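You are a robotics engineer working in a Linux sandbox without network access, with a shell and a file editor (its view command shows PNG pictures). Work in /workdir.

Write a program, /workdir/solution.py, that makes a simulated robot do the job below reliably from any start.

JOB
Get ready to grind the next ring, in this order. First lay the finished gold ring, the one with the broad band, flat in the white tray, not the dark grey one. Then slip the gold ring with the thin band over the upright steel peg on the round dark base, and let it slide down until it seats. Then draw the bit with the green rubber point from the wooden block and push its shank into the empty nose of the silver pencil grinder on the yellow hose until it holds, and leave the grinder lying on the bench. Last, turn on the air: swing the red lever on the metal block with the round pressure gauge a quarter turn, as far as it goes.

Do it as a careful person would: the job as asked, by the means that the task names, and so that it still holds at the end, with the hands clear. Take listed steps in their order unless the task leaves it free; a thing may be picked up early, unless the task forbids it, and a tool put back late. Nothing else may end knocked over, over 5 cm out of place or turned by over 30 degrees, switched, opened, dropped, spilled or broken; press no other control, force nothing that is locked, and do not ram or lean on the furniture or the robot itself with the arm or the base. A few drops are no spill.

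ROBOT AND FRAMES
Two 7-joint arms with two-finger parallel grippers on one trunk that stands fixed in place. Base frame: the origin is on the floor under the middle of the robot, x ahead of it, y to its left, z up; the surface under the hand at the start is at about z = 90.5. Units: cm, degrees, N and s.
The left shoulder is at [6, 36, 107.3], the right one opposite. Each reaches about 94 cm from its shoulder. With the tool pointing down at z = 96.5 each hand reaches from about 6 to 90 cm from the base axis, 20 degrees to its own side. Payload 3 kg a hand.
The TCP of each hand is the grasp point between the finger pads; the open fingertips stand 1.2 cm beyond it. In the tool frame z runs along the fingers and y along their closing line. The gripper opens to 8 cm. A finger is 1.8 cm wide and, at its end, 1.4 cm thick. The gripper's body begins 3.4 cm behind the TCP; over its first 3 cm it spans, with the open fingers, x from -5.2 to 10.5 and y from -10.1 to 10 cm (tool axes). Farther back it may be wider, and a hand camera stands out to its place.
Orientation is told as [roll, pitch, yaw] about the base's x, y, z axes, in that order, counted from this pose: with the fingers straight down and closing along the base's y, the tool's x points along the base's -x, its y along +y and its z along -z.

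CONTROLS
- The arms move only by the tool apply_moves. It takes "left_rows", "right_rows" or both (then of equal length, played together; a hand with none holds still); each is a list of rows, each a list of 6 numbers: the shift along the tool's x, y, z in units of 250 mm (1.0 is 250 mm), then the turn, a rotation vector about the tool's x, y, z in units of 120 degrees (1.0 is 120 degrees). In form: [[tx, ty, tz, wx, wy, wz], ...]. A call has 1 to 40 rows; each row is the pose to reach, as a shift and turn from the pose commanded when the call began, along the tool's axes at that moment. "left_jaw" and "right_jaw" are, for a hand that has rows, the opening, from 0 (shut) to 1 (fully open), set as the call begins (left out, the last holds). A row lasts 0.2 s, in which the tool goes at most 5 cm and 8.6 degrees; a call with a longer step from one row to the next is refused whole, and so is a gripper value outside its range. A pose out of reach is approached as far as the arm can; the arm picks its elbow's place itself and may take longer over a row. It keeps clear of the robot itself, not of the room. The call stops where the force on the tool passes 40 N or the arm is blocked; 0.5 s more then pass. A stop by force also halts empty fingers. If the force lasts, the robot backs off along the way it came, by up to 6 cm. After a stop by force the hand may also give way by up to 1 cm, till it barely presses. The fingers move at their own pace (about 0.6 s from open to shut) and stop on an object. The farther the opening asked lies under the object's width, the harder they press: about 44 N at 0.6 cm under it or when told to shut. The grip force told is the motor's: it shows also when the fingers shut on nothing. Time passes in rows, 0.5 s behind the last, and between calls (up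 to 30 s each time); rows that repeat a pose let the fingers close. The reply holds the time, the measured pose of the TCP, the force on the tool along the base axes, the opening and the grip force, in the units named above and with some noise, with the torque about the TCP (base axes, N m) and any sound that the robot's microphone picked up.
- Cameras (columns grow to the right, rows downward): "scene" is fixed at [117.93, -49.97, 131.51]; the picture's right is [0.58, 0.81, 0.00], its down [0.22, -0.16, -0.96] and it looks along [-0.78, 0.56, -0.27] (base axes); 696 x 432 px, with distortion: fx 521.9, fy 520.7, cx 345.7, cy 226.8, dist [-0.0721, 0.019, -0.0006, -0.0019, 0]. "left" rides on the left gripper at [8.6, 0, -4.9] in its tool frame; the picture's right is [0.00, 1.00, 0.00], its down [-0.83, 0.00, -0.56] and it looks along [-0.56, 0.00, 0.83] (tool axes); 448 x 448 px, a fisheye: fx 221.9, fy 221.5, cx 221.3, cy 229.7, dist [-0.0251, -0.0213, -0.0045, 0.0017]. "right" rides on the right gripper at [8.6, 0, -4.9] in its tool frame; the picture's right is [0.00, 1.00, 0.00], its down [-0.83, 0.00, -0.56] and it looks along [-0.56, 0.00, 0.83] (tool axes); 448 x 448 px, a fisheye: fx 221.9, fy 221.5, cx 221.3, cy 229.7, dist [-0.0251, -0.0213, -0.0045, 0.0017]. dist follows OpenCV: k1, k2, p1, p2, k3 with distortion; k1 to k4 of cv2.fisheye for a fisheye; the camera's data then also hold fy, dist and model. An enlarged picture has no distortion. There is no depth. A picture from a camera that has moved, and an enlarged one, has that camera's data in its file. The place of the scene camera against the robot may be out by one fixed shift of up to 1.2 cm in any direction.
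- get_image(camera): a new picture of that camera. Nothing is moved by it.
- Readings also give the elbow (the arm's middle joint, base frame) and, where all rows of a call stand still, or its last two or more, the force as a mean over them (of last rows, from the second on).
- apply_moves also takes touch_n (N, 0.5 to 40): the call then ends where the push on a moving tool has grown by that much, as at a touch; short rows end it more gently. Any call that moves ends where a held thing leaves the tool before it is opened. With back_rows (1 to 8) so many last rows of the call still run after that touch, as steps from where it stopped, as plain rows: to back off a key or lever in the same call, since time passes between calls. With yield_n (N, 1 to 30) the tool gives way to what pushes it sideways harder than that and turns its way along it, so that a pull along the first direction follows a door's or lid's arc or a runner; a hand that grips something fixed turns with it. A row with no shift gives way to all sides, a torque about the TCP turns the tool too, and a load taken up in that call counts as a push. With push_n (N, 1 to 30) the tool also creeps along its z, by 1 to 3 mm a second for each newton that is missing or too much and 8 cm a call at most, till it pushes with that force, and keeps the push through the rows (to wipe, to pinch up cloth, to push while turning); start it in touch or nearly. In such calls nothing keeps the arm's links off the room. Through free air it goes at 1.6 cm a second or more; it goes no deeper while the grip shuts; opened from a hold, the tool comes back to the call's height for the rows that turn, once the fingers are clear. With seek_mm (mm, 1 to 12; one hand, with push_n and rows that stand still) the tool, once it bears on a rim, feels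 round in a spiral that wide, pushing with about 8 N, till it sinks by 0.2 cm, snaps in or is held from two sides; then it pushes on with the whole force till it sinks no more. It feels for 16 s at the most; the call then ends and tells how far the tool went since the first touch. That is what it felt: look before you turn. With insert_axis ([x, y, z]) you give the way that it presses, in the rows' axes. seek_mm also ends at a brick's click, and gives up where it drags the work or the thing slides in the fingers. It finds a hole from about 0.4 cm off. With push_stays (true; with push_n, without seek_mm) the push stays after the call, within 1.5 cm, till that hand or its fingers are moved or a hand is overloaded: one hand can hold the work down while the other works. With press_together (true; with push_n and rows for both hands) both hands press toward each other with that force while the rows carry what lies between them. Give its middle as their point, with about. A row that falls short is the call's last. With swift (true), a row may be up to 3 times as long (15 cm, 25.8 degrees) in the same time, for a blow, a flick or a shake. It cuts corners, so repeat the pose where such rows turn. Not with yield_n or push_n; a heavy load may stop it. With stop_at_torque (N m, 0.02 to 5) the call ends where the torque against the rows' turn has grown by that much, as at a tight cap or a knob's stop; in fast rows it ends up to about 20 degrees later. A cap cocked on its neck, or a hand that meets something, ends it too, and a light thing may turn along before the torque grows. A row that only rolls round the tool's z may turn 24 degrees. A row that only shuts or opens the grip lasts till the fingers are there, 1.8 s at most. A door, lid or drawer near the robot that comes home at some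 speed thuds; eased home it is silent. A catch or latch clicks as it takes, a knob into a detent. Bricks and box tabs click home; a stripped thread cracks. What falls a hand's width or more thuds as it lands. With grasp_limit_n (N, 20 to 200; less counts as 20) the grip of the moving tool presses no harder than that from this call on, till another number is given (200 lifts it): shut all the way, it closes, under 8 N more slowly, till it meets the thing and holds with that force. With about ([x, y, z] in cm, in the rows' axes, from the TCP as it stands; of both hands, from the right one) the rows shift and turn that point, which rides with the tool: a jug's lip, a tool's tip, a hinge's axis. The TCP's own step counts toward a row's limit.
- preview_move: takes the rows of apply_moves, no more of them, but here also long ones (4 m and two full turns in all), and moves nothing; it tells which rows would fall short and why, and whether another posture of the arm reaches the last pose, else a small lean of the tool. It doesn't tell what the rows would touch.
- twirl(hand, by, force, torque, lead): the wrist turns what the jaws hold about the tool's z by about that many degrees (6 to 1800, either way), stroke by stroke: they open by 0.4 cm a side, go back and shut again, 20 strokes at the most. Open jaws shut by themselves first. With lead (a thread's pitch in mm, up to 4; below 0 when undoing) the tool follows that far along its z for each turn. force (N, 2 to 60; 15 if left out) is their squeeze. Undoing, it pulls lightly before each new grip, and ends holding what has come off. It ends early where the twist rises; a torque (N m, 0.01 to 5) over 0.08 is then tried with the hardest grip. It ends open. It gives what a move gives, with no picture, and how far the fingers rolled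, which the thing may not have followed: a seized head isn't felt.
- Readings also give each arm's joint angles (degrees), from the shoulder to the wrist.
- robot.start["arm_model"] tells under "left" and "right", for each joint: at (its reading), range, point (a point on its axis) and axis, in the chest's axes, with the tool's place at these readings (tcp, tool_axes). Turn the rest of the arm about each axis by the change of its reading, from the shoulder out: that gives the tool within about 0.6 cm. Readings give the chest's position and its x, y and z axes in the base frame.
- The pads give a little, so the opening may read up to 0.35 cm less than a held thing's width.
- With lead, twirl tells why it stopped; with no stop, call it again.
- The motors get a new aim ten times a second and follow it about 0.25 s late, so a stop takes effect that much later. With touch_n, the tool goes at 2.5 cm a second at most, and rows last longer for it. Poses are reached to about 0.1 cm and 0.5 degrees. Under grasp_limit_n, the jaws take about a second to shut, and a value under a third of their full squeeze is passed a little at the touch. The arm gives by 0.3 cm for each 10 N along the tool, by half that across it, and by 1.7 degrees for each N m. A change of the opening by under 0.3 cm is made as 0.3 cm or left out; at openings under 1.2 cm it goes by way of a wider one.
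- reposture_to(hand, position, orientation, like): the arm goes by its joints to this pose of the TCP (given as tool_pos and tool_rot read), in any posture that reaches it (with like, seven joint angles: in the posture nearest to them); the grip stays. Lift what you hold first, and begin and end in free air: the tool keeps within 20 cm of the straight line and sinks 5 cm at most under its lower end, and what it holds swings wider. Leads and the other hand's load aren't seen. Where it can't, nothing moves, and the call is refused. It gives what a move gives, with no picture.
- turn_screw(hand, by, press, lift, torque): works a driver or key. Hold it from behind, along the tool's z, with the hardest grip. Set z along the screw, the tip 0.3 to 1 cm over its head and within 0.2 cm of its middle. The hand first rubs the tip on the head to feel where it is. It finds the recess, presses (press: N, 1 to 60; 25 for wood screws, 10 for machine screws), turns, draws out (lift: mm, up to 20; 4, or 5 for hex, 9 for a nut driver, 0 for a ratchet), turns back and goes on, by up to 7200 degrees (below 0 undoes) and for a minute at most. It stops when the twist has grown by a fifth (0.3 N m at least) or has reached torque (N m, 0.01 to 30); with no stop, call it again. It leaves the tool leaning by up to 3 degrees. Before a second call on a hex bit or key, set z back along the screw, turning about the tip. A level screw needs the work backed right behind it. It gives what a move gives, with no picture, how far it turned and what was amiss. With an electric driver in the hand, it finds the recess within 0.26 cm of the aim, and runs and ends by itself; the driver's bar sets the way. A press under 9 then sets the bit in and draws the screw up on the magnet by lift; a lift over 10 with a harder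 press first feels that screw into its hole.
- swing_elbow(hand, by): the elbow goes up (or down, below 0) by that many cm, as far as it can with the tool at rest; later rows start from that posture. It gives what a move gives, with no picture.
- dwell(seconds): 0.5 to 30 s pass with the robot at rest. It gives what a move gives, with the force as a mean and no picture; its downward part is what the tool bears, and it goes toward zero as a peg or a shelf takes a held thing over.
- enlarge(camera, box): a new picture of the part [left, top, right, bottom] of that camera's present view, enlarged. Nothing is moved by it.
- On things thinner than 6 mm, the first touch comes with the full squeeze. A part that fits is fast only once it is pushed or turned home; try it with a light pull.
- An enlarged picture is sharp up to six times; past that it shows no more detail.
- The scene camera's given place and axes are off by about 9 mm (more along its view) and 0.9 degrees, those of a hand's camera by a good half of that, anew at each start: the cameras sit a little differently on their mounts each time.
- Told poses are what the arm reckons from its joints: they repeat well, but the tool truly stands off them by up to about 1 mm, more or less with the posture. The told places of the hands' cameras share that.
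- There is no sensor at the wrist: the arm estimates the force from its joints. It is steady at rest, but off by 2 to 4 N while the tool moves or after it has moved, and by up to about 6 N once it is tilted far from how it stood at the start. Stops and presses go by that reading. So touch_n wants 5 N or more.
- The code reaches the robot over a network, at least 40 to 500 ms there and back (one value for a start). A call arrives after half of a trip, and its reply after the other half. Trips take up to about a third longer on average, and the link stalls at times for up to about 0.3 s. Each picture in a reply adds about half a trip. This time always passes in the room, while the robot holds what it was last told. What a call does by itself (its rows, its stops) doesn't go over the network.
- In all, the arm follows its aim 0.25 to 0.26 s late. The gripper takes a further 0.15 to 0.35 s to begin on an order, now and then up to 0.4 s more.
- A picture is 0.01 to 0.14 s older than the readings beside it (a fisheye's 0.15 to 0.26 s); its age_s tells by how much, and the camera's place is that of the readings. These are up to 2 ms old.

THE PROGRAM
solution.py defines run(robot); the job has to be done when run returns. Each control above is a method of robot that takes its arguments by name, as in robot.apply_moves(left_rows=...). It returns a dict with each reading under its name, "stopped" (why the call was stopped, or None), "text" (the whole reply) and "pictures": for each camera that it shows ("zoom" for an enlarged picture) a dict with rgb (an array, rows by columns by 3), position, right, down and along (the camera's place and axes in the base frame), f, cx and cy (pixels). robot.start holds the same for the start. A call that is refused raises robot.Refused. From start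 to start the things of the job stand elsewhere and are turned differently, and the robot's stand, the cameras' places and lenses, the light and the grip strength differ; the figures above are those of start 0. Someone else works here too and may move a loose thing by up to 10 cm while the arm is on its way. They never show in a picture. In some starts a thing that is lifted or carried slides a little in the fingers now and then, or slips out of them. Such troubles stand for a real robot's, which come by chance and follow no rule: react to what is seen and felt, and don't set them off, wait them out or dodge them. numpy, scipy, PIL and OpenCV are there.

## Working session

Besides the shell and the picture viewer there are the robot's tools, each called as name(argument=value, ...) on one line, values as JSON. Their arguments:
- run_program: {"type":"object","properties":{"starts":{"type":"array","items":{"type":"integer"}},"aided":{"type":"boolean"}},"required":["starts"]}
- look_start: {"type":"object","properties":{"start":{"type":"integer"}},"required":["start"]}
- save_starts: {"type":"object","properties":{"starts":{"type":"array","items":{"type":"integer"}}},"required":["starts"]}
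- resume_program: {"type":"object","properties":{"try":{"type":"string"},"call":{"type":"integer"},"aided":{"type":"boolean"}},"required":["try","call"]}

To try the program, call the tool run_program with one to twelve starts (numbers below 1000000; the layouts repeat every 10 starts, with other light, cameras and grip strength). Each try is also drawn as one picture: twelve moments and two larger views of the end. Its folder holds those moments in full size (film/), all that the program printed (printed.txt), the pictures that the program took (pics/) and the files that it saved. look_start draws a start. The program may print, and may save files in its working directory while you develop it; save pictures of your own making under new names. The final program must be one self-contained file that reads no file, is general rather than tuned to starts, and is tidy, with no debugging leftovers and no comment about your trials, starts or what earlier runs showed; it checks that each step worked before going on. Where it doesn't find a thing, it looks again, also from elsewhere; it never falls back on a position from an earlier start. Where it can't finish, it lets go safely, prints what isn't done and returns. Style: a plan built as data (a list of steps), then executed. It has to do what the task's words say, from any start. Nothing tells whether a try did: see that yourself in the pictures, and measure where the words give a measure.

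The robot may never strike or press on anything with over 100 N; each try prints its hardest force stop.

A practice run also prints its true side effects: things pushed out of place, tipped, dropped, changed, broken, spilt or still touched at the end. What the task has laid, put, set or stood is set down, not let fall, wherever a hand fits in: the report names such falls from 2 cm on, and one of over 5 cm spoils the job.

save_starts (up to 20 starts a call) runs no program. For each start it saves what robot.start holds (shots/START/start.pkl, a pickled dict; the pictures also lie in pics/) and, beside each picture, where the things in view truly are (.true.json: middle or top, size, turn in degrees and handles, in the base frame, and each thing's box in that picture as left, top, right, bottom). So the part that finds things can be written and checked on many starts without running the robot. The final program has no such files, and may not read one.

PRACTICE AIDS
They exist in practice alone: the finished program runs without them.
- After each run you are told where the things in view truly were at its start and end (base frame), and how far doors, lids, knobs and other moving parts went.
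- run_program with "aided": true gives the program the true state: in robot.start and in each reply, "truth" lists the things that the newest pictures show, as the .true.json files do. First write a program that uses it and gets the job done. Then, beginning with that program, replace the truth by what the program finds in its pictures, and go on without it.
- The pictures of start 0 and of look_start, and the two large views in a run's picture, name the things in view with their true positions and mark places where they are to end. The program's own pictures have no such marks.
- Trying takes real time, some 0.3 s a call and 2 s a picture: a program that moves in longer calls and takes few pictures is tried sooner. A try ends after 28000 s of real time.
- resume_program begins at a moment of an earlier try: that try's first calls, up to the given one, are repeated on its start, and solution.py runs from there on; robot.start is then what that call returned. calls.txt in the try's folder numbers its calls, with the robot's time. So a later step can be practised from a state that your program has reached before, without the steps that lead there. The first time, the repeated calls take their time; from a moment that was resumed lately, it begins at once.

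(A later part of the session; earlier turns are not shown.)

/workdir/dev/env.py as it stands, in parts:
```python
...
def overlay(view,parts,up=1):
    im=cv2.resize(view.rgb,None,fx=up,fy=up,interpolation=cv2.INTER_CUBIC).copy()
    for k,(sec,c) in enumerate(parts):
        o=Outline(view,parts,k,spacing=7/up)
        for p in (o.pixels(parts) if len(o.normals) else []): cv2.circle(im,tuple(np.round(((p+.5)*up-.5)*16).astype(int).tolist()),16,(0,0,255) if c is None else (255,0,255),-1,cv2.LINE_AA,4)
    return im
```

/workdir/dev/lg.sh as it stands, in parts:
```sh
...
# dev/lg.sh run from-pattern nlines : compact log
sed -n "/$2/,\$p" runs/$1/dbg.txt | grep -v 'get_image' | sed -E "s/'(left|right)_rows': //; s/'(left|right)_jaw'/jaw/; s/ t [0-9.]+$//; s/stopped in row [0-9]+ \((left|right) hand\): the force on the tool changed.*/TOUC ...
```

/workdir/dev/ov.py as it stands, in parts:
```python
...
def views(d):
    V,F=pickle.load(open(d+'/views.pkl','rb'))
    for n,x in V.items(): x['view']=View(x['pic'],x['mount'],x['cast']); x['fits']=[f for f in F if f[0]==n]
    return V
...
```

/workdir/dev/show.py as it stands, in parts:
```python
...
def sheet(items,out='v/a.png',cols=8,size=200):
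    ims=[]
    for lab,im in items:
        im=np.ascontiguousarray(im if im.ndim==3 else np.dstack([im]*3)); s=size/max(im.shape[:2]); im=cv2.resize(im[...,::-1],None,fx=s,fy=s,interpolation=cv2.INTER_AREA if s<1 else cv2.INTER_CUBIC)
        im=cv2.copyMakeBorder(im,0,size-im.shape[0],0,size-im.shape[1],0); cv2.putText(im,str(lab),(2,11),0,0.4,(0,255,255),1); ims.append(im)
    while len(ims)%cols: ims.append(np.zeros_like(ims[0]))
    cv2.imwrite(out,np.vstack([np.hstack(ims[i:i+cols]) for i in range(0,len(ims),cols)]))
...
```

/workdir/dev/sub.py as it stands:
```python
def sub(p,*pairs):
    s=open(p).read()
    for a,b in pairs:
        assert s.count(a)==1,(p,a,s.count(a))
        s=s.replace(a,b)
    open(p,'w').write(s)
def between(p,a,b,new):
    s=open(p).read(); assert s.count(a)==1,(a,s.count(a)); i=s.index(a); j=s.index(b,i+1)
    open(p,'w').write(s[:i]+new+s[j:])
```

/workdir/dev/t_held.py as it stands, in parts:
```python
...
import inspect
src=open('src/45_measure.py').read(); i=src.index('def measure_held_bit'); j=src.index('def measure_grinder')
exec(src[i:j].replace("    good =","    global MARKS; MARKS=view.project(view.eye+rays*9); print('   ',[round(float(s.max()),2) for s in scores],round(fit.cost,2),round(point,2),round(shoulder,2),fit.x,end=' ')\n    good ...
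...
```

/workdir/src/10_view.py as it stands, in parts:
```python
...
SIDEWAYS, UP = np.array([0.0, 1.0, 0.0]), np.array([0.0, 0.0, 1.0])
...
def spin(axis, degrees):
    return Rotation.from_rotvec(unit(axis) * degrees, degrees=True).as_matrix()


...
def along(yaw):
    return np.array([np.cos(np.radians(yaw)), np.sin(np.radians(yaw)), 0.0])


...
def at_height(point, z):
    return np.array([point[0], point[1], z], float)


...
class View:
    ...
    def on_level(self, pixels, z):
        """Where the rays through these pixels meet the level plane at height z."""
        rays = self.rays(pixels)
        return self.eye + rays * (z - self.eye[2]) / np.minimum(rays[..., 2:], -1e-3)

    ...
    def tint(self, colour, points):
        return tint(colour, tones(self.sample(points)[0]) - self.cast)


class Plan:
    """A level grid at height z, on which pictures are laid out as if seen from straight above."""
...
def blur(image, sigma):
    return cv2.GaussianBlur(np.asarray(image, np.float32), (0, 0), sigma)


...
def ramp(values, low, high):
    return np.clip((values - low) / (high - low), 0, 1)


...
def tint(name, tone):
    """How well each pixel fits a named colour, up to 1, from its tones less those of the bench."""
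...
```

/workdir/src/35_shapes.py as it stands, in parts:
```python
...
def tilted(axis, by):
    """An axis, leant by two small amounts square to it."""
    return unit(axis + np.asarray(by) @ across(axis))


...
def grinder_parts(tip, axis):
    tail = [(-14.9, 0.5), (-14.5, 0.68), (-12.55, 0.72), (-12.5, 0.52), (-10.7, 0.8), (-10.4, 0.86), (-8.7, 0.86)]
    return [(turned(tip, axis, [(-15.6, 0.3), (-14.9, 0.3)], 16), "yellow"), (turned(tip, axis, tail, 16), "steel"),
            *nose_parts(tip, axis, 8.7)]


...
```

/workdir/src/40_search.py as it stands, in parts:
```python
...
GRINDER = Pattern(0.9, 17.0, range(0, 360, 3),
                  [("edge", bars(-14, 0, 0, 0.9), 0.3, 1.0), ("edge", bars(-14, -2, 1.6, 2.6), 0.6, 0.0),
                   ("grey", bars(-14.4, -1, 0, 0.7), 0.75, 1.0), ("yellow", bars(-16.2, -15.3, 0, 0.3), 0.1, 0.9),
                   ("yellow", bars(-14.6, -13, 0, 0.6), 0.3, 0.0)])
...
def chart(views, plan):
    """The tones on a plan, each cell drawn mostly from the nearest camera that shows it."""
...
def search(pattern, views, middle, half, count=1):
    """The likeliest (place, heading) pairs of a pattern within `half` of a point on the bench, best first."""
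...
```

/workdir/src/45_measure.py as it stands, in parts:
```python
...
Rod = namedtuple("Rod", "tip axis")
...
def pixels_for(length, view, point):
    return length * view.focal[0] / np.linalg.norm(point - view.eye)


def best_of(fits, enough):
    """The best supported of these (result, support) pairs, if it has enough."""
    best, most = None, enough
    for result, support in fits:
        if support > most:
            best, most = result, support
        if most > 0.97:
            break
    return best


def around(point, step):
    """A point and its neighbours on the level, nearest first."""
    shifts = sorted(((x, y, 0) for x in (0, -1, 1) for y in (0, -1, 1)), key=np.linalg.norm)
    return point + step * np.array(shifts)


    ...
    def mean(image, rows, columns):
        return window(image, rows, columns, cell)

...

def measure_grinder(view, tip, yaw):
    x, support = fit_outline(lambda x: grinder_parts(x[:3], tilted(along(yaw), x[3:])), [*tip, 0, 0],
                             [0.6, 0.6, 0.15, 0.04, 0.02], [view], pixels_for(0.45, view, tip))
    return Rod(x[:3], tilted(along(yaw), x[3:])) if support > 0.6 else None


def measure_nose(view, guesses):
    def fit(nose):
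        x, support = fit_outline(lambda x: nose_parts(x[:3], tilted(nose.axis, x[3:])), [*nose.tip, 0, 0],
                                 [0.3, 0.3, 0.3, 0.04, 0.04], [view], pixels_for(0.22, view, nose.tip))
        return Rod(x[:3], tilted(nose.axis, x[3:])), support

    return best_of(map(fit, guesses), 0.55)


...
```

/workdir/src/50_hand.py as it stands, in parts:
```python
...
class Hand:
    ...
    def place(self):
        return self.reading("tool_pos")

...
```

```bash
cd /workdir && sed -n '60,228p' runs/024_start52/dbg.txt | grep -v get_image | sed -E "s/'(left|right)_rows': //; s/'(left|right)_jaw'/jaw/; s/stopped in row [0-9]+ \((left|right) hand\): the force on the tool changed.*/TOUCH/; s/\{'camera': '(.)[a-z]+', 'box.*/\1/; s/( q[0-9.]+){8,}/ q../" | cut -c1-150
```

```text
51 L {9} [63.93, 35.97, 116.0] [-0.1, -4.9, 0.0] F[-0.7, 0.9, 0.4] w7.99   t 69.1
    search (([85.78  9.02 94.6 ] 0))
53 L {10, jaw: 0.31} [83.04, 10.01, 102.9] [0.3, -15.1, -53.6] F[-1.1, 1.8, 0.3] w2.53   t 72.1
54 enlarge l
55 L {11, jaw: 0.31} [82.97, 9.96, 102.87] [0.0, -15.1, 16.2] F[-1.6, 1.0, 1.5] w2.53   t 75.0
56 enlarge l
    green_spot [86.07  9.24 94.56]
 q0.96    measure_bit ([86.12  9.3  95.57] [-0.05 -0.05 -1.  ])
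57 L {6} [86.13, 9.36, 98.39] [-0.4, -21.6, -18.2] F[-1.6, 1.4, 0.4] w2.53   t 77.1
58 enlarge l
 q0.98    measure_bit ([86.06  9.28 95.56] [-0.02 -0.06 -1.  ])
59 L {2} [85.97, 9.25, 97.31] [-0.4, -21.6, -18.2] F[-1.8, 0.7, 1.2] w2.53   t 78.4
60 L {2} [86.04, 9.21, 97.3] [-0.4, -21.6, -18.2] F[-1.1, 0.4, 1.8] w2.53   t 79.4
61 L {'touch_n': 8.0, 8} [86.06, 9.22, 94.8] [-0.4, -21.6, -18.2] F[-1.4, 0.9, 0.4] w2.53   t 81.5
62 L {3, jaw: 0.0} [86.05, 9.22, 94.83] [-0.4, -21.7, -18.2] F[-1.4, 0.5, 0.6] w0.55   t 83.1
      T green rubber point [86.1, 9.2, 93.6] 2
63 L {8} [86.13, 9.2, 97.82] [-0.3, -21.7, -18.2] F[-2.8, 1.7, -0.3] w0.0 stopped in row 8 (left hand): the held thing left the tool; the commanded po
      T green rubber point [86.2, 9.0, 93.5] 7
!!! the left hand stopped: stopped in row 8 (left hand): the held thing left the tool; the commanded pose is now the measured one
64 L {4} [86.11, 9.2, 102.73] [-0.3, -21.6, -18.2] F[-1.8, 0.2, 0.3] w0.0   t 86.5
65 L {16} [47.95, 49.99, 113.82] [0.0, 9.8, -0.3] F[1.7, 1.2, 0.2] w0.0   t 90.5
67 L {7} [48.17, 25.99, 114.12] [-0.1, 10.1, 0.4] F[2.3, -0.2, 0.5] w0.0   t 92.7
69 L {7} [48.0, 3.98, 113.98] [-0.1, 10.0, 0.0] F[-0.1, 0.8, -0.6] w0.0   t 94.8
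71 L {8} [71.97, 14.05, 113.94] [0.0, -5.0, 0.1] F[-0.5, 0.1, 1.0] w0.0   t 97.1
73 L {9} [68.1, 41.99, 114.13] [0.1, -5.0, 0.0] F[0.7, 1.5, 0.8] w0.0   t 99.7
    search (([85.66  9.02 94.6 ] 0))
75 L {11, jaw: 0.31} [82.74, 9.89, 102.8] [-0.1, -14.8, -54.0] F[0.3, 1.2, -1.3] w2.51   t 102.7
76 enlarge l
77 L {11, jaw: 0.31} [82.78, 9.99, 102.91] [-0.4, -15.1, 16.3] F[-2.1, 0.3, 0.9] w2.51   t 105.6
78 enlarge l
    green_spot [86.24  8.98 94.39]
 q0.97    measure_bit ([86.33  8.89 95.37] [-0.09  0.1  -0.99])
79 L {6} [86.35, 8.97, 98.19] [0.4, -21.8, -18.6] F[-2.1, 1.6, 1.1] w2.51   t 107.8
80 enlarge l
 q0.95    measure_bit ([86.3   8.98 95.35] [-0.07  0.09 -0.99])
81 L {2} [86.22, 8.99, 97.08] [0.4, -21.9, -18.5] F[-0.8, 1.5, 1.6] w2.51   t 109.0
82 L {2} [86.28, 9.08, 97.08] [0.3, -21.8, -18.5] F[-0.8, 1.1, 1.7] w2.51   t 110.0
83 L {'touch_n': 8.0, 8} [86.27, 9.07, 94.64] [0.3, -21.9, -18.5] F[-1.1, -0.2, 3.0] w2.51   t 112.2
84 L {3, jaw: 0.0} [86.27, 9.07, 94.65] [0.3, -21.9, -18.5] F[-1.1, -0.3, 3.2] w0.57   t 113.7
      T green rubber point [86.2, 9.1, 93.5] 6
85 L {7} [86.52, 8.91, 97.64] [0.3, -21.8, -18.5] F[0.2, 1.2, 0.8] w0.57   t 115.7
      T green rubber point [86.5, 9.0, 96.5] 6
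86 L {5} [86.49, 8.98, 104.71] [0.3, -21.9, -18.5] F[-2.8, 0.1, 0.6] w0.57   t 117.3
      T green rubber point [86.4, 9.0, 103.6] 6
87 L {4} [84.36, 9.64, 110.2] [0.4, -21.9, -18.5] F[-2.4, 1.5, 1.7] w0.57   t 118.7
      T green rubber point [84.3, 9.7, 109.1] 6
88 L {18} [52.08, 34.07, 112.04] [-0.1, 0.1, -0.2] F[1.1, -1.1, 0.9] w0.57   t 122.8
      T green rubber point [51.5, 34.1, 111.0] 28
89 R {11} [53.99, -6.05, 114.0] [-0.1, 4.9, -0.1] F[0.2, -1.3, -2.4] w7.99   t 125.6
      T green rubber point [51.5, 34.1, 111.1] 28
91 R {5} [66.04, -9.94, 113.96] [0.0, -7.7, -0.1] F[0.2, -0.9, -2.7] w7.99   t 127.3
      T green rubber point [51.5, 34.0, 111.1] 28
    search (([74.99 -5.91 91.23] 357))
93 R {5, jaw: 0.42} [70.14, -5.6, 106.36] [0.4, 14.8, -2.5] F[0.8, -0.1, 0.2] w3.42 stopped in row 5 (left hand): the held thing left the tool; the co
      T green rubber point [62.3, 36.6, 93.0] 43
!!! the right hand stopped: stopped in row 5 (left hand): the held thing left the tool; the commanded pose is now the measured one
94 R {4} [70.9, -5.77, 109.68] [0.4, 14.7, -2.7] F[1.0, -1.4, -1.2] w3.42   t 132.3
      T green rubber point [62.3, 36.4, 90.8] 90
95 R {13} [42.03, -42.03, 121.96] [-0.2, 0.1, 0.2] F[0.0, -0.7, -1.8] w3.42   t 136.2
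96 L {5} [39.93, 41.0, 116.93] [0.0, 9.7, 0.0] F[0.4, -0.8, -0.3] w0.0   t 137.7
98 L {8} [40.0, 17.02, 117.03] [-0.1, 10.0, 0.1] F[0.6, -0.4, -0.7] w0.0   t 140.0
100 L {7} [40.04, -5.03, 116.91] [0.0, 10.1, 0.1] F[1.2, 0.0, 0.7] w0.0   t 142.1
102 L {8} [63.99, 4.98, 117.01] [0.0, -4.6, -0.3] F[0.1, 0.0, 2.8] w0.0   t 144.4
104 L {9} [59.94, 32.99, 117.07] [0.1, -5.4, 0.1] F[-2.0, 1.2, 1.0] w0.0   t 147.0
    search ()
    search ()
    search (([59.86 35.86 94.6 ] 0))
106 L {6, jaw: 0.31} [56.84, 35.84, 102.86] [-0.1, -14.8, -35.4] F[-0.6, 1.0, 0.4] w2.51   t 149.3
107 enlarge l
108 L {11, jaw: 0.31} [56.91, 35.9, 102.89] [-0.2, -15.0, 35.2] F[-0.6, -0.7, 1.4] w2.51   t 152.2
109 enlarge l
    green_spot [61.1  36.28 90.86]
110 L {11, jaw: 0.31} [58.11, 36.27, 102.86] [0.0, -14.9, -35.4] F[-0.8, -0.7, 0.8] w2.51   t 155.2
111 enlarge l
112 L {11, jaw: 0.31} [58.1, 36.28, 102.91] [-0.1, -15.0, 35.3] F[-2.8, 1.0, 0.9] w2.51   t 158.1
113 enlarge l
    green_spot [61.18 36.29 90.75]
 q0.99    measure_bit ([60.18 36.12 90.77] [ 0.99  0.17 -0.  ])
    search (([58.   15.25 90.4 ] 0))
    search (([47.   4.6 92.2] 0))
    search (([52.75 48.75 91.6 ] -6))
114 L {5, jaw: 0.2} [61.11, 36.22, 102.73] [0.1, -0.2, 9.3] F[0.9, 0.5, 0.7] w1.6   t 160.8
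115 L {'touch_n': 8.0, 19} [61.15, 36.34, 94.11] [0.1, -0.2, 9.4] F[0.4, 0.8, 1.7] w1.6   t 165.2
116 L {'touch_n': 8.0, 6} [61.14, 36.26, 92.28] [0.1, -0.2, 9.4] F[-0.3, 0.6, 0.5] w1.6   t 167.0
117 L {'touch_n': 5.0, 19} [61.14, 36.24, 91.68] [0.1, -0.2, 9.4] F[-0.2, 0.7, 1.4] w1.6 TOUCH
118 L {3, jaw: 0.0} [61.14, 36.24, 91.68] [0.1, -0.2, 9.4] F[-0.1, 0.7, 0.9] w0.53   t 171.2
      T green rubber point [62.3, 36.5, 90.9] 89
119 L {7} [61.2, 36.29, 102.74] [0.1, -0.2, 9.4] F[0.3, 1.1, 0.3] w0.53   t 173.2
      T green rubber point [62.3, 36.5, 102.0] 89
120 L {18} [58.01, 15.24, 102.6] [0.3, 0.0, 90.1] F[0.3, -0.6, 1.3] w0.53   t 177.5
      T green rubber point [58.1, 16.3, 101.9] 89
121 L {'touch_n': 8.0, 27} [58.06, 15.23, 92.35] [0.3, 0.0, 90.1] F[0.0, -0.5, 0.5] w0.53   t 183.4
      T green rubber point [58.1, 16.3, 91.6] 89
122 L {'touch_n': 5.0, 20} [58.02, 15.25, 91.67] [0.3, 0.0, 90.1] F[-0.1, 1.1, 2.2] w0.53 TOUCH
      T green rubber point [58.1, 16.4, 90.9] 89
123 L {3, jaw: 0.23} [58.02, 15.25, 91.68] [0.3, 0.0, 90.1] F[-0.1, 1.0, 1.8] w1.83   t 187.9
      T green rubber point [58.1, 16.4, 90.8] 90
124 L {7} [57.97, 15.27, 102.75] [0.3, 0.0, 90.1] F[0.3, 0.2, 0.9] w1.83   t 189.9
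125 L {21, jaw: 0.31} [55.2, 16.3, 102.8] [0.1, -15.3, -56.8] F[1.0, 0.9, 0.3] w2.53   t 194.7
126 enlarge l
127 L {11, jaw: 0.31} [55.28, 16.44, 102.89] [0.3, -15.2, 13.1] F[-0.4, 1.0, 1.6] w2.53   t 197.6
128 enlarge l
    green_spot [57.99 15.32 90.81]
 q..    measure_bit ([58.02 14.35 90.77] [ 0.03  1.   -0.03])
129 L {16, jaw: 0.2} [57.99, 15.25, 102.69] [-0.5, -0.1, -91.6] F[-0.4, 0.5, 0.8] w1.62   t 203.3
130 L {'touch_n': 8.0, 19} [58.08, 15.19, 94.14] [-0.4, -0.2, -91.5] F[0.1, 0.6, 1.1] w1.62   t 207.7
131 L {'touch_n': 8.0, 6} [58.12, 15.25, 92.27] [-0.4, -0.2, -91.5] F[-1.2, 0.0, 1.2] w1.62   t 209.5
132 L {'touch_n': 5.0, 19} [58.08, 15.25, 91.68] [-0.4, -0.2, -91.5] F[0.7, 0.0, 1.1] w1.62 TOUCH
133 L {3, jaw: 0.0} [58.08, 15.25, 91.68] [-0.4, -0.2, -91.5] F[1.1, 0.3, 0.5] w0.5   t 214.0
      T green rubber point [58.2, 16.4, 91.0] 89
134 L {8} [58.01, 15.27, 104.66] [-0.4, -0.2, -91.5] F[0.8, -0.4, 0.3] w0.5   t 216.2
      T green rubber point [58.1, 16.4, 103.9] 89
135 L {4} [57.99, 15.29, 110.71] [-0.4, -0.2, -91.5] F[0.6, -0.2, 1.8] w0.5   t 217.6
      T green rubber point [58.1, 16.4, 110.0] 89
136 L {14} [52.03, 34.0, 112.02] [0.0, -0.1, -0.3] F[0.3, -0.8, 0.8] w0.5   t 221.0
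      T green rubber point [51.0, 34.0, 111.3] 89
137 R {8} [46.01, -14.99, 117.04] [-0.1, 4.8, -0.1] F[-0.7, -1.8, -2.1] w3.42   t 223.1
      T green rubber point [51.0, 34.1, 111.3] 89
139 R {5} [58.0, -19.05, 116.92] [0.1, -7.6, -0.1] F[-0.9, 0.7, -2.3] w3.42   t 224.8
      T green rubber point [51.0, 34.0, 111.3] 89
    search (([75.24 -6.16 91.23] 357))
141 R {7, jaw: 0.42} [70.43, -5.77, 106.28] [0.1, 14.8, -3.0] F[-0.6, -1.0, -3.6] w3.42   t 228.9
142 enlarge r
    search (([74.74 -5.66 91.23] 357))
 q0.92    measure_grinder ([75.06 -5.49 91.08] [ 1.   -0.05  0.  ])
143 R {5} [68.32, -5.25, 95.49] [0.0, -0.2, -3.0] F[0.1, 1.6, -2.3] w3.42   t 232.0
      T green rubber point [51.0, 34.0, 111.2] 89
144 R {'touch_n': 8.0, 10} [68.2, -5.12, 92.2] [0.0, -0.1, -2.9] F[0.3, -0.6, -0.5] w3.42   t 234.6
145 R {'touch_n': 5.0, 19} [68.21, -5.15, 91.71] [0.0, -0.1, -3.0] F[0.5, -0.9, -1.2] w3.42 TOUCH
146 R {2} [68.23, -5.15, 91.81] [0.0, -0.1, -3.0] F[0.0, -0.9, -1.2] w3.42   t 238.2
147 R {3, jaw: 0.0} [68.23, -5.15, 91.8] [0.0, -0.1, -2.9] F[-0.2, -1.1, -1.2] w1.48   t 239.8
      T pencil air grinder [67.5, -5.1, 91.5] 88
148 R {6} [68.22, -5.2, 97.73] [0.0, -0.1, -3.0] F[1.8, -0.9, -4.5] w1.48   t 241.6
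      T pencil air grinder [67.5, -5.1, 97.4] 88
149 R {18} [66.55, -3.46, 102.11] [0.1, -29.5, 76.1] F[1.1, -1.0, -1.1] w1.48   t 245.8
      T pencil air grinder [66.4, -3.8, 101.5] 59
150 R {6, jaw: 0.5} [66.55, -3.45, 102.11] [0.2, -29.5, 76.1] F[1.8, -1.2, 0.0] w3.99   t 247.9
      T pencil air grinder [66.8, -2.4, 91.4] 91
151 R {3, jaw: 0.0} [66.54, -3.45, 102.11] [0.2, -29.5, 76.1] F[1.7, -1.1, -0.3] w0.0   t 249.5
DROP 0.8453443862003154
!!! dropped
152 R {2} [66.55, -3.45, 102.62] [0.2, -29.5, 76.1] F[1.3, -1.2, -1.5] w0.0   t 250.5
153 L {20} [58.1, 15.21, 102.68] [-0.1, -0.3, -91.3] F[-0.6, -1.1, 1.1] w0.53   t 255.1
      T green rubber point [58.2, 16.3, 102.0] 89
154 L {'touch_n': 8.0, 27} [58.09, 15.26, 97.27] [-0.1, -0.3, -91.2] F[0.6, 0.1, 2.5] w0.0 stopped in row 14 (left hand): the held thing left the tool
      T green rubber point [59.0, 12.9, 91.3] 109
155 L {3, jaw: 0.16} [58.08, 15.25, 97.28] [-0.1, -0.3, -91.2] F[0.6, 0.1, 2.6] w1.3   t 259.6
      T green rubber point [58.8, 12.8, 90.8] 90
156 L {4} [58.02, 15.31, 102.68] [-0.1, -0.3, -91.2] F[0.9, 0.0, 0.6] w1.3   t 261.0
157 L {4} [58.06, 15.3, 108.69] [-0.1, -0.3, -91.2] F[1.4, 0.2, -0.3] w1.3   t 262.3
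158 L {14} [52.02, 34.02, 112.01] [0.0, 0.2, 0.1] F[1.1, 0.2, 0.2] w1.3   t 265.7
159 R {4} [65.82, -6.32, 107.87] [0.2, -29.5, 76.1] F[0.3, 1.7, -1.3] w0.0   t 267.1
160 R {13} [41.96, -41.95, 121.92] [0.1, 0.1, 0.1] F[-0.4, -1.4, -2.3] w0.0   t 270.3
```

```bash
cd /workdir && grep -n 'DROP\|!!!' runs/024_start44/dbg.txt | cut -c1-200; sed -n '/DROP2/,$p' runs/024_start44/dbg.txt | grep -v get_image | sed -E "s/'(left|right)_rows': //; s/'(left|right)_jaw'/jaw/; s/stopped in row [0-9]+ \((left|right) hand\): the force on the tool changed.*/TOUCH/; s/\{'camera': '(.)[a-z]+', 'box.*/\1/; s/( q[0-9.]+){8,}/ q../" | cut -c1-150 | head -60
```

```text
108:DROP 0.6117427425965303
109:!!! dropped
156:!!! the grinder's nose isn't where the hand held it
206:DROP2
207:!!! dropped
DROP2
!!! dropped
120 R {2} [61.25, -8.86, 102.81] [0.6, -34.6, 89.0] F[0.7, 0.9, -1.8] w0.0   t 206.3
121 R {14} [45.94, -14.97, 116.95] [0.1, 4.7, -0.1] F[-0.8, 0.4, -0.1] w0.0   t 209.9
123 R {5} [58.07, -19.02, 117.01] [-0.2, -7.8, -0.1] F[-1.3, -0.1, -0.3] w0.0   t 212.0
    search (([61.35  0.96 91.35] 84))
125 R {13, jaw: 0.42} [60.71, -3.75, 106.38] [-0.1, 14.9, 84.3] F[-1.0, 0.7, 0.3] w3.39   t 217.8
126 enlarge r
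    search (([62.1   0.71 91.35] 81))
 q0.70    measure_grinder ([62.5   1.15 91.65] [ 0.17  0.99 -0.01])
127 R {5} [61.36, -5.6, 95.5] [0.1, -0.1, 79.8] F[-1.7, 0.1, 0.3] w3.39   t 221.2
128 R {'touch_n': 8.0, 9} [61.35, -5.55, 92.37] [0.1, -0.1, 79.9] F[-0.2, -0.1, 0.7] w3.39   t 223.8
129 R {'touch_n': 5.0, 19} [61.32, -5.54, 91.73] [0.1, 0.0, 79.8] F[-0.9, -0.3, 0.7] w3.39 TOUCH
130 R {2} [61.33, -5.53, 91.83] [0.1, -0.1, 79.9] F[-0.2, -0.1, 0.3] w3.39   t 228.0
131 R {3, jaw: 0.0} [61.33, -5.54, 91.82] [0.1, -0.1, 79.8] F[-0.3, 0.2, 0.4] w1.48   t 229.7
      T pencil air grinder [61.2, -6.3, 91.4] 91
      T green rubber point [62.7, 2.1, 91.2] 94
132 R {6} [61.31, -5.5, 97.76] [0.1, -0.1, 79.9] F[-0.5, -0.3, -1.0] w1.48   t 231.8
      T pencil air grinder [61.2, -6.3, 97.3] 91
      T green rubber point [62.7, 2.1, 97.1] 94
133 R {4} [61.32, -5.55, 102.79] [0.1, -0.1, 79.8] F[-0.7, 0.0, -1.9] w1.48   t 233.3
      T pencil air grinder [61.2, -6.3, 102.3] 90
      T green rubber point [62.7, 2.1, 102.1] 94
134 R {18} [63.28, -10.21, 102.78] [-0.1, 0.1, -1.9] F[-0.5, -0.4, -1.1] w1.48   t 237.7
      T pencil air grinder [62.5, -10.2, 102.3] 91
      T green rubber point [71.0, -10.4, 102.1] 94
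135 R {'touch_n': 8.0, 28} [63.24, -10.22, 92.19] [-0.1, 0.1, -1.9] F[-1.2, 0.0, -1.1] w1.48   t 244.1
      T pencil air grinder [62.5, -10.2, 91.7] 91
      T green rubber point [71.0, -10.4, 91.5] 93
136 R {'touch_n': 5.0, 19} [63.25, -10.19, 91.84] [0.0, -0.1, -2.2] F[-0.9, -0.7, 0.3] w1.48 TOUCH
      T pencil air grinder [62.5, -10.2, 91.4] 90
      T green rubber point [71.0, -10.4, 91.2] 92
137 R {3, jaw: 0.35} [63.25, -10.19, 91.83] [0.0, -0.1, -2.2] F[-0.7, -0.9, 0.3] w2.78   t 248.2
      T pencil air grinder [62.5, -10.3, 91.4] 90
      T green rubber point [71.0, -10.5, 91.3] 91
138 R {7} [63.18, -10.25, 102.75] [0.0, -0.1, -2.2] F[-1.2, -0.5, -0.4] w2.78   t 250.3
    search (([61.35  0.96 91.35] 84))
139 R {13, jaw: 0.42} [60.92, -3.74, 106.44] [-0.1, 15.2, 84.2] F[-1.7, -1.2, 1.2] w3.39   t 255.6
140 enlarge r
    search ()
141 R {13} [49.96, -12.03, 116.0] [0.4, 5.1, -0.3] F[-0.3, 0.8, -0.7] w3.39   t 260.4
143 R {5} [62.04, -15.93, 115.99] [-0.4, -7.8, 0.3] F[-0.6, -0.4, 0.2] w3.39   t 262.5
    search (([ 69.85 -11.29  91.35] 357))
145 R {5, jaw: 0.42} [65.04, -11.0, 106.45] [0.2, 14.5, -3.1] F[-1.2, -0.1, -0.1] w3.39   t 266.8
146 enlarge r
    search (([ 69.85 -10.29  91.35] 0))
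 q0.94    measure_grinder ([ 69.94 -10.51  91.19] [ 1.   -0.02 -0.01])
147 enlarge r
    search (([ 69.   -34.33  96.85] 96) ([ 68.83 -31.83  96.85] 90))
148 R {6} [63.0, -28.41, 108.87] [0.1, 0.1, -19.9] F[-0.4, -1.6, -0.2] w3.39   t 271.3
149 enlarge r
    search (([ 68.83 -34.5   96.85] 96))
 q0.97    measure_lever ([ 69.07 -32.07  96.68] 270.22)
150 R {11, jaw: 0.0} [65.34, -37.36, 106.21] [3.9, 11.8, -89.2] F[-0.9, -0.9, -1.0] w0.0   t 274.8
151 R {5} [66.29, -37.47, 99.66] [3.9, 11.8, -89.0] F[0.5, -0.9, 0.0] w0.0   t 276.6
152 R {'touch_n': 8.0, 7} [66.31, -37.49, 97.13] [3.8, 11.8, -89.1] F[0.1, -1.4, -0.1] w0.0   t 278.8
153 R {'touch_n': 20, 18} [71.65, -34.39, 97.15] [3.8, 11.8, -89.1] F[-0.2, -2.3, -1.8] w0.0   t 283.2
154 R {'touch_n': 10.0, 14} [71.76, -33.64, 97.12] [3.8, 11.6, -89.3] F[-3.3, -10.9, -1.4] w0.0   t 286.7
155 R {2} [71.83, -33.81, 97.22] [3.9, 11.8, -89.0] F[-0.2, -0.2, -0.9] w0.0   t 287.9
156 R {4} [70.75, -33.86, 106.18] [3.9, 11.8, -89.1] F[-0.6, -0.6, -0.1] w0.0   t 289.4
```

```bash
cd /workdir && cat dev/ov.py | head -40; grep -n 'enlarge' runs/024_start44/dbg.txt | cut -c1-60 | tail -30; grep -n measure_grinder runs/024_start44/dbg.txt
```

```text
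# dev/ov.py rundir n1,n2,.. or a-b  [cols size]: pictures with best fit overlay
exec(open('dev/env.py').read())
def views(d):
    V,F=pickle.load(open(d+'/views.pkl','rb'))
    for n,x in V.items(): x['view']=View(x['pic'],x['mount'],x['cast']); x['fits']=[f for f in F if f[0]==n]
    return V
if __name__=='__main__':
    V=views(sys.argv[1]); ns=[]
    for p in sys.argv[2].split(','):
        a=list(map(int,p.split('-'))); ns+=[n for n in V if a[0]<=n<=a[-1]]
    items=[]
    for n in ns:
        x=V[n]; f=max(x['fits'],key=lambda f:f[1]) if x['fits'] else None
        items.append((f'{n} {f[1]:.2f}',overlay(x['view'],f[2])) if f else (n,x['view'].rgb))
    sheet(items,cols=int(sys.argv[3]) if len(sys.argv)>3 else 5,size=int(sys.argv[4]) if len(sys.argv)>4 else 300)
18:13 enlarge {'camera': 'left', 'box': [106, 85, 336, 315]}
20:15 enlarge {'camera': 'left', 'box': [106, 85, 336, 315]}
25:19 enlarge {'camera': 'right', 'box': [106, 85, 336, 315]
27:21 enlarge {'camera': 'right', 'box': [106, 85, 336, 315]
29:23 enlarge {'camera': 'right', 'box': [106, 85, 336, 315]
31:25 enlarge {'camera': 'right', 'box': [106, 85, 336, 315]
33:27 enlarge {'camera': 'right', 'box': [106, 85, 336, 315]
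35:29 enlarge {'camera': 'right', 'box': [106, 85, 336, 315]
37:31 enlarge {'camera': 'right', 'box': [106, 85, 336, 315]
47:39 enlarge {'camera': 'right', 'box': [143, 223, 233, 313
64:53 enlarge {'camera': 'left', 'box': [199, 173, 317, 291]
66:55 enlarge {'camera': 'left', 'box': [147, 173, 267, 293]
70:57 enlarge {'camera': 'left', 'box': [184, 214, 292, 322]
89:68 enlarge {'camera': 'right', 'box': [123, 107, 321, 305
118:84 enlarge {'camera': 'right', 'box': [125, 107, 323, 30
139:94 enlarge {'camera': 'left', 'box': [166, 132, 310, 276
142:95 enlarge {'camera': 'left', 'box': [174, 249, 310, 385
153:99 enlarge {'camera': 'left', 'box': [186, 188, 294, 296
166:103 enlarge {'camera': 'left', 'box': [165, 133, 309, 27
169:104 enlarge {'camera': 'left', 'box': [174, 249, 310, 38
173:106 enlarge {'camera': 'left', 'box': [187, 189, 293, 29
175:107 enlarge {'camera': 'left', 'box': [174, 250, 310, 38
186:111 enlarge {'camera': 'left', 'box': [157, 198, 331, 37
193:115 enlarge {'camera': 'left', 'box': [188, 174, 290, 27
215:126 enlarge {'camera': 'right', 'box': [122, 105, 322, 3
246:140 enlarge {'camera': 'right', 'box': [125, 107, 323, 3
254:146 enlarge {'camera': 'right', 'box': [123, 106, 321, 3
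257:147 enlarge {'camera': 'right', 'box': [205, 256, 253, 3
260:149 enlarge {'camera': 'right', 'box': [145, 224, 235, 3
272:158 enlarge {'camera': 'right', 'box': [143, 224, 233, 3
92: q0.92    measure_grinder ([ 70.   -10.49  91.34] [ 1.   -0.04 -0.01])
120: q0.80    measure_grinder ([65.01 -4.22 91.51] [ 0.59  0.8  -0.  ])
217: q0.70    measure_grinder ([62.5   1.15 91.65] [ 0.17  0.99 -0.01])
256: q0.94    measure_grinder ([ 69.94 -10.51  91.19] [ 1.   -0.02 -0.01])
```

```bash
cd /workdir && python3 dev/ov.py runs/024_start44 68,84,126,146 2 560
```

```text
(no output)
```

View /workdir/v/a.png

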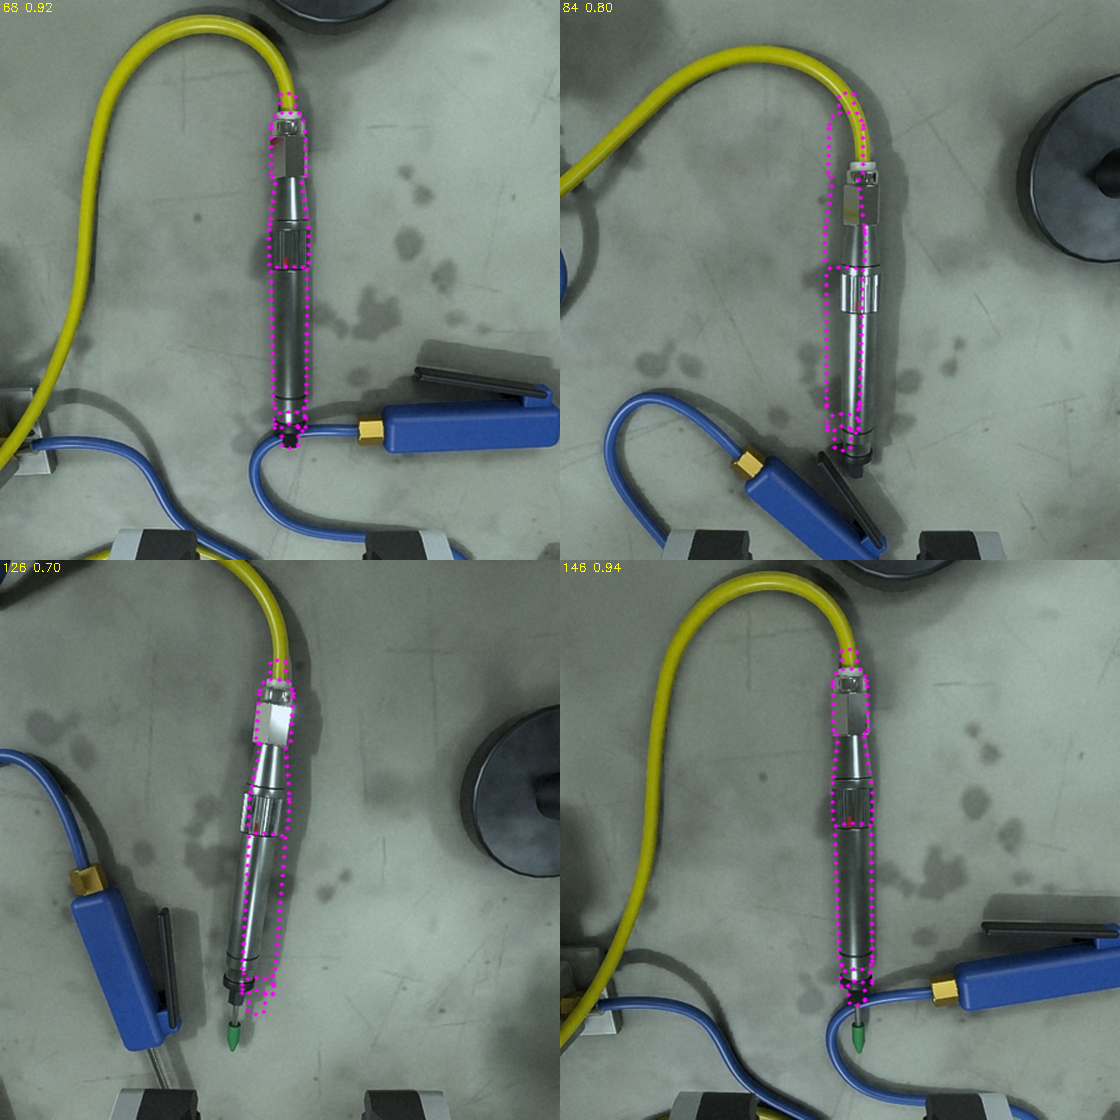

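```bash
cd /workdir && cat dev/env.py dev/sub.py | head -60; grep -h measure_grinder runs/0{15,16,22,17,18,19,20,21,23,24}_*/dbg.txt | awk '{print $1}' | sort | uniq -c
```

```text
import glob,pickle,sys,time,json
for f in sorted(glob.glob('/workdir/src/[0-8]*.py')): exec(compile(open(f).read(),f,'exec'))
sys.path.insert(0,'/workdir/dev'); from show import sheet
np.set_printoptions(suppress=True,precision=2,linewidth=200)
import os
def load(pattern='runs/01[34]*'):
    out={}
    for d in sorted(glob.glob(pattern)):
        if not os.path.exists(d+'/shots.pkl'): continue
        sh=pickle.load(open(d+'/shots.pkl','rb')); s=int(d.split('start')[-1])
        cal=pickle.load(open(d+'/cal.pkl','rb')) if os.path.exists(d+'/cal.pkl') else {}
        for i,x in enumerate(sh):
            x['id']=f'{s}.{i}'; x['T']={q['name']+('.top' if 'top' in q else ''):q for q in x['truth'] or []}
            x['view']=View(x['pic'],*([cal[x['side']][0],cal[x['side']][3]] if x['side'] in cal and len(cal[x['side']])>3 else [])); x['dir']=d
        out[s]=sh
    return out
def overlay(view,parts,up=1):
    im=cv2.resize(view.rgb,None,fx=up,fy=up,interpolation=cv2.INTER_CUBIC).copy()
    for k,(sec,c) in enumerate(parts):
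        o=Outline(view,parts,k,spacing=7/up)
        for p in (o.pixels(parts) if len(o.normals) else []): cv2.circle(im,tuple(np.round(((p+.5)*up-.5)*16).astype(int).tolist()),16,(0,0,255) if c is None else (255,0,255),-1,cv2.LINE_AA,4)
    return im
def sub(p,*pairs):
    s=open(p).read()
    for a,b in pairs:
        assert s.count(a)==1,(p,a,s.count(a))
        s=s.replace(a,b)
    open(p,'w').write(s)
def between(p,a,b,new):
    s=open(p).read(); assert s.count(a)==1,(a,s.count(a)); i=s.index(a); j=s.index(b,i+1)
    open(p,'w').write(s[:i]+new+s[j:])
      1 q0.70
      1 q0.80
      1 q0.83
      1 q0.87
      1 q0.89
      7 q0.90
      4 q0.91
      8 q0.92
      8 q0.93
     13 q0.94
      1 q0.95grep: runs/023_*/dbg.txt: No such file or directory
```

```bash
cd /workdir && python3 - <<'E'
exec(open('dev/sub.py').read())
between('src/45_measure.py','def measure_grinder(','def measure_nose(','''def measure_grinder(view, tip, yaw):
    def fit(start):
        x, support = fit_outline(lambda x: grinder_parts(x[:3], tilted(along(yaw), x[3:])), [*start, 0, 0],
                                 [0.6, 0.6, 0.15, 0.04, 0.02], [view], pixels_for(0.45, view, tip))
        return Rod(x[:3], tilted(along(yaw), x[3:])), support

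    return best_of(map(fit, tip + around(np.zeros(3), 1.0) * [1.3, 0.7, 0] @ spin(UP, yaw).T), 0.7, plenty=0.9)


''')
sub('src/45_measure.py',('''def best_of(fits, enough):
    """The best supported of these (result, support) pairs, if it has enough."""''','''def best_of(fits, enough, plenty=0.97):
    """The best supported of these (result, support) pairs, if it has enough; the first with plenty ends the search."""'''),('if most > 0.97:','if most > plenty:'))
E
cat > dev/t_grinder.py <<'E'
exec(open('dev/ov.py').read().split("if __name__")[0])
import re
items=[]
for d in sorted(glob.glob(sys.argv[1])):
    if not os.path.exists(d+'/views.pkl'): continue
    V=views(d); L=open(d+'/dbg.txt').read().split('\n')
    for i,l in enumerate(L):
        if 'measure_grinder' in l:
            n=int(L[i-2].split()[0]); m=re.findall(r'-?\d+\.?\d*',L[i-1]); tip=np.array(list(map(float,m[:3]))); yaw=float(m[3])
            x=V[n]; qs=[]; f0=fit_outline
            def fit_outline(*a,**k):
                r=f0(*a,**k); qs.append(round(r[1],2)); return r
            t=time.time(); r=measure_grinder(x['view'],at_height(tip,x['bench']+1.0),yaw); fit_outline=f0
            print(d[5:],n,l.strip()[:60],'->',r and r.tip,qs,round(time.time()-t,1))
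            if r and len(qs)>1: items.append((f'{d[5:]} {n}',overlay(x['view'],grinder_parts(*r))))
sheet(items[-12:],cols=4,size=400)
E
python3 dev/t_grinder.py 'runs/0[12]*' | awk 'length($0)>0' | cut -c1-200 | grep ',' 
```

```text
Traceback (most recent call last):
  File "/workdir/dev/t_grinder.py", line 9, in <module>
    n=int(L[i-2].split()[0]); m=re.findall(r'-?\d+\.?\d*',L[i-1]); tip=np.array(list(map(float,m[:3]))); yaw=float(m[3])
ValueError: invalid literal for int() with base 10: 'T'
```

```bash
cd /workdir && sed -i "s/n=int(L\[i-2\].split()\[0\])/n=[int(q.split()[0]) for q in L[:i] if ' enlarge' in q][-1]/" dev/t_grinder.py && python3 dev/t_grinder.py 'runs/0[12]*' | cut -c1-200 | grep ',' 
```

```text
018_start42 114 q0.89    measure_grinder ([75.18 -5.55 91.39] [ 1.   -0.04   -> [75.19 -5.55 91.35] [0.89, 0.89, 0.89, 0.9, 0.9, 0.8, 0.89, 0.89, 0.9] 0.8
022_start46 121 q0.90    measure_grinder ([70.05 -5.52 91.3 ] [ 1.   -0.04 - -> [70.05 -5.52 91.29] [0.89, 0.9] 0.3
022_start51 156 q0.90    measure_grinder ([65.17 -0.5  91.47] [ 1.   -0.06 - -> [65.16 -0.5  91.49] [0.89, 0.9, 0.91] 0.3
022_start52 183 q0.87    measure_grinder ([75.13 -5.55 91.4 ] [ 1.   -0.07 - -> [75.17 -5.54 91.33] [0.88, 0.86, 0.87, 0.86, 0.87, 0.77, 0.88, 0.87, 0.87] 0.8
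024_start44 84 q0.80    measure_grinder ([65.01 -4.22 91.51] [ 0.59  0.8  - -> [65.   -4.21 91.49] [0.79, 0.78, 0.79, 0.78, 0.79, 0.66, 0.73, 0.77, 0.75] 0.8
024_start44 126 q0.70    measure_grinder ([62.5   1.15 91.65] [ 0.17  0.99 - -> [63.5   0.85 91.22] [0.68, 0.68, 0.68, 0.69, 0.91] 0.5
024_start47 118 q0.83    measure_grinder ([58.7   2.49 91.54] [0.25 0.97 0.0 -> [58.7   2.48 91.59] [0.84, 0.83, 0.83, 0.82, 0.83, 0.75, 0.8, 0.75, 0.83] 0.8
```

```bash
cd /workdir && sed -n '114,121p' runs/024_start44/dbg.txt | cut -c1-160; grep -n -B4 'q0.83    measure_grinder' runs/024_start47/dbg.txt | cut -c1-160; python3 - <<'E'
exec(open('dev/ov.py').read().split("if __name__")[0])
def signs(pattern,view,place,yaw):
    cell=float(np.clip(pattern.reach/30,.12,.25)); plan=Plan(place,pattern.reach,cell,place[2]); tone=blur(chart([view],plan),.7)
    d=plan.points-place; c,s,_=along(yaw); u=d[...,0]*c+d[...,1]*s; v=d[...,1]*c-d[...,0]*s
    return [(col,round(float(tint(col,tone)[reg(u,v)].mean()),2),round(float(ramp(tint(col,tone)[reg(u,v)].mean(),w,b)),2)) for col,reg,w,b in pattern.signs]
V=views('runs/024_start44'); x=V[84]
for tip,yaw in search(GRINDER,[x['view']],at_height([65,-4],x['bench']),4.0,4): print(tip,yaw,signs(GRINDER,x['view'],tip,yaw))
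t=x['view'].on_level(np.array([(855-560)/560*x['view'].rgb.shape[0],474/560*x['view'].rgb.shape[0]]),x['bench']+.9); print(t,signs(GRINDER,x['view'],t,54))
V=views('runs/024_start47'); x=V[118]
sheet([('47',overlay(x['view'],max(x['fits'],key=lambda f:f[1])[2]))],cols=1,size=600)
E
```

```text
      T green rubber point [51.5, 33.9, 110.7] 26
82 get_image {'camera': 'right'}
    search (([65.1  -4.54 91.35] 54))
83 R {'right_rows': 9, 'right_jaw': 0.42} [62.29, -8.43, 106.49] [-0.3, 15.0, 53.8] F[-0.6, -0.6, 1.3] w3.39   t 144.1
84 enlarge {'camera': 'right', 'box': [125, 107, 323, 305]}
    search (([64.6  -4.79 91.35] 57))
 q0.80    measure_grinder ([65.01 -4.22 91.51] [ 0.59  0.8  -0.  ])
85 R {'right_rows': 5} [61.04, -9.7, 95.46] [0.2, -0.2, 53.7] F[-0.6, -0.2, 0.7] w3.39   t 147.6
199-    search (([58.62  1.13 91.4 ] 78))
200-117 R {'right_rows': 12, 'right_jaw': 0.42} [57.76, -3.62, 106.52] [-0.2, 15.1, 77.5] F[0.6, -0.4, 2.5] w3.4   t 190.2
201-118 enlarge {'camera': 'right', 'box': [128, 101, 332, 305]}
202-    search (([59.37  1.63 91.4 ] 75))
203: q0.83    measure_grinder ([58.7   2.49 91.54] [0.25 0.97 0.01])
[64.5  -4.75 91.35] 57 [('edge', 0.76, 0.65), ('edge', 0.38, 0.37), ('grey', 0.99, 0.96), ('yellow', 0.91, 1.0), ('yellow', 0.0, 0.99)]
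[65.47 -2.45 91.35] [('edge', 0.77, 0.68), ('edge', 0.55, 0.09), ('grey', 0.99, 0.95), ('yellow', 0.96, 1.0), ('yellow', 0.0, 1.0)]
```

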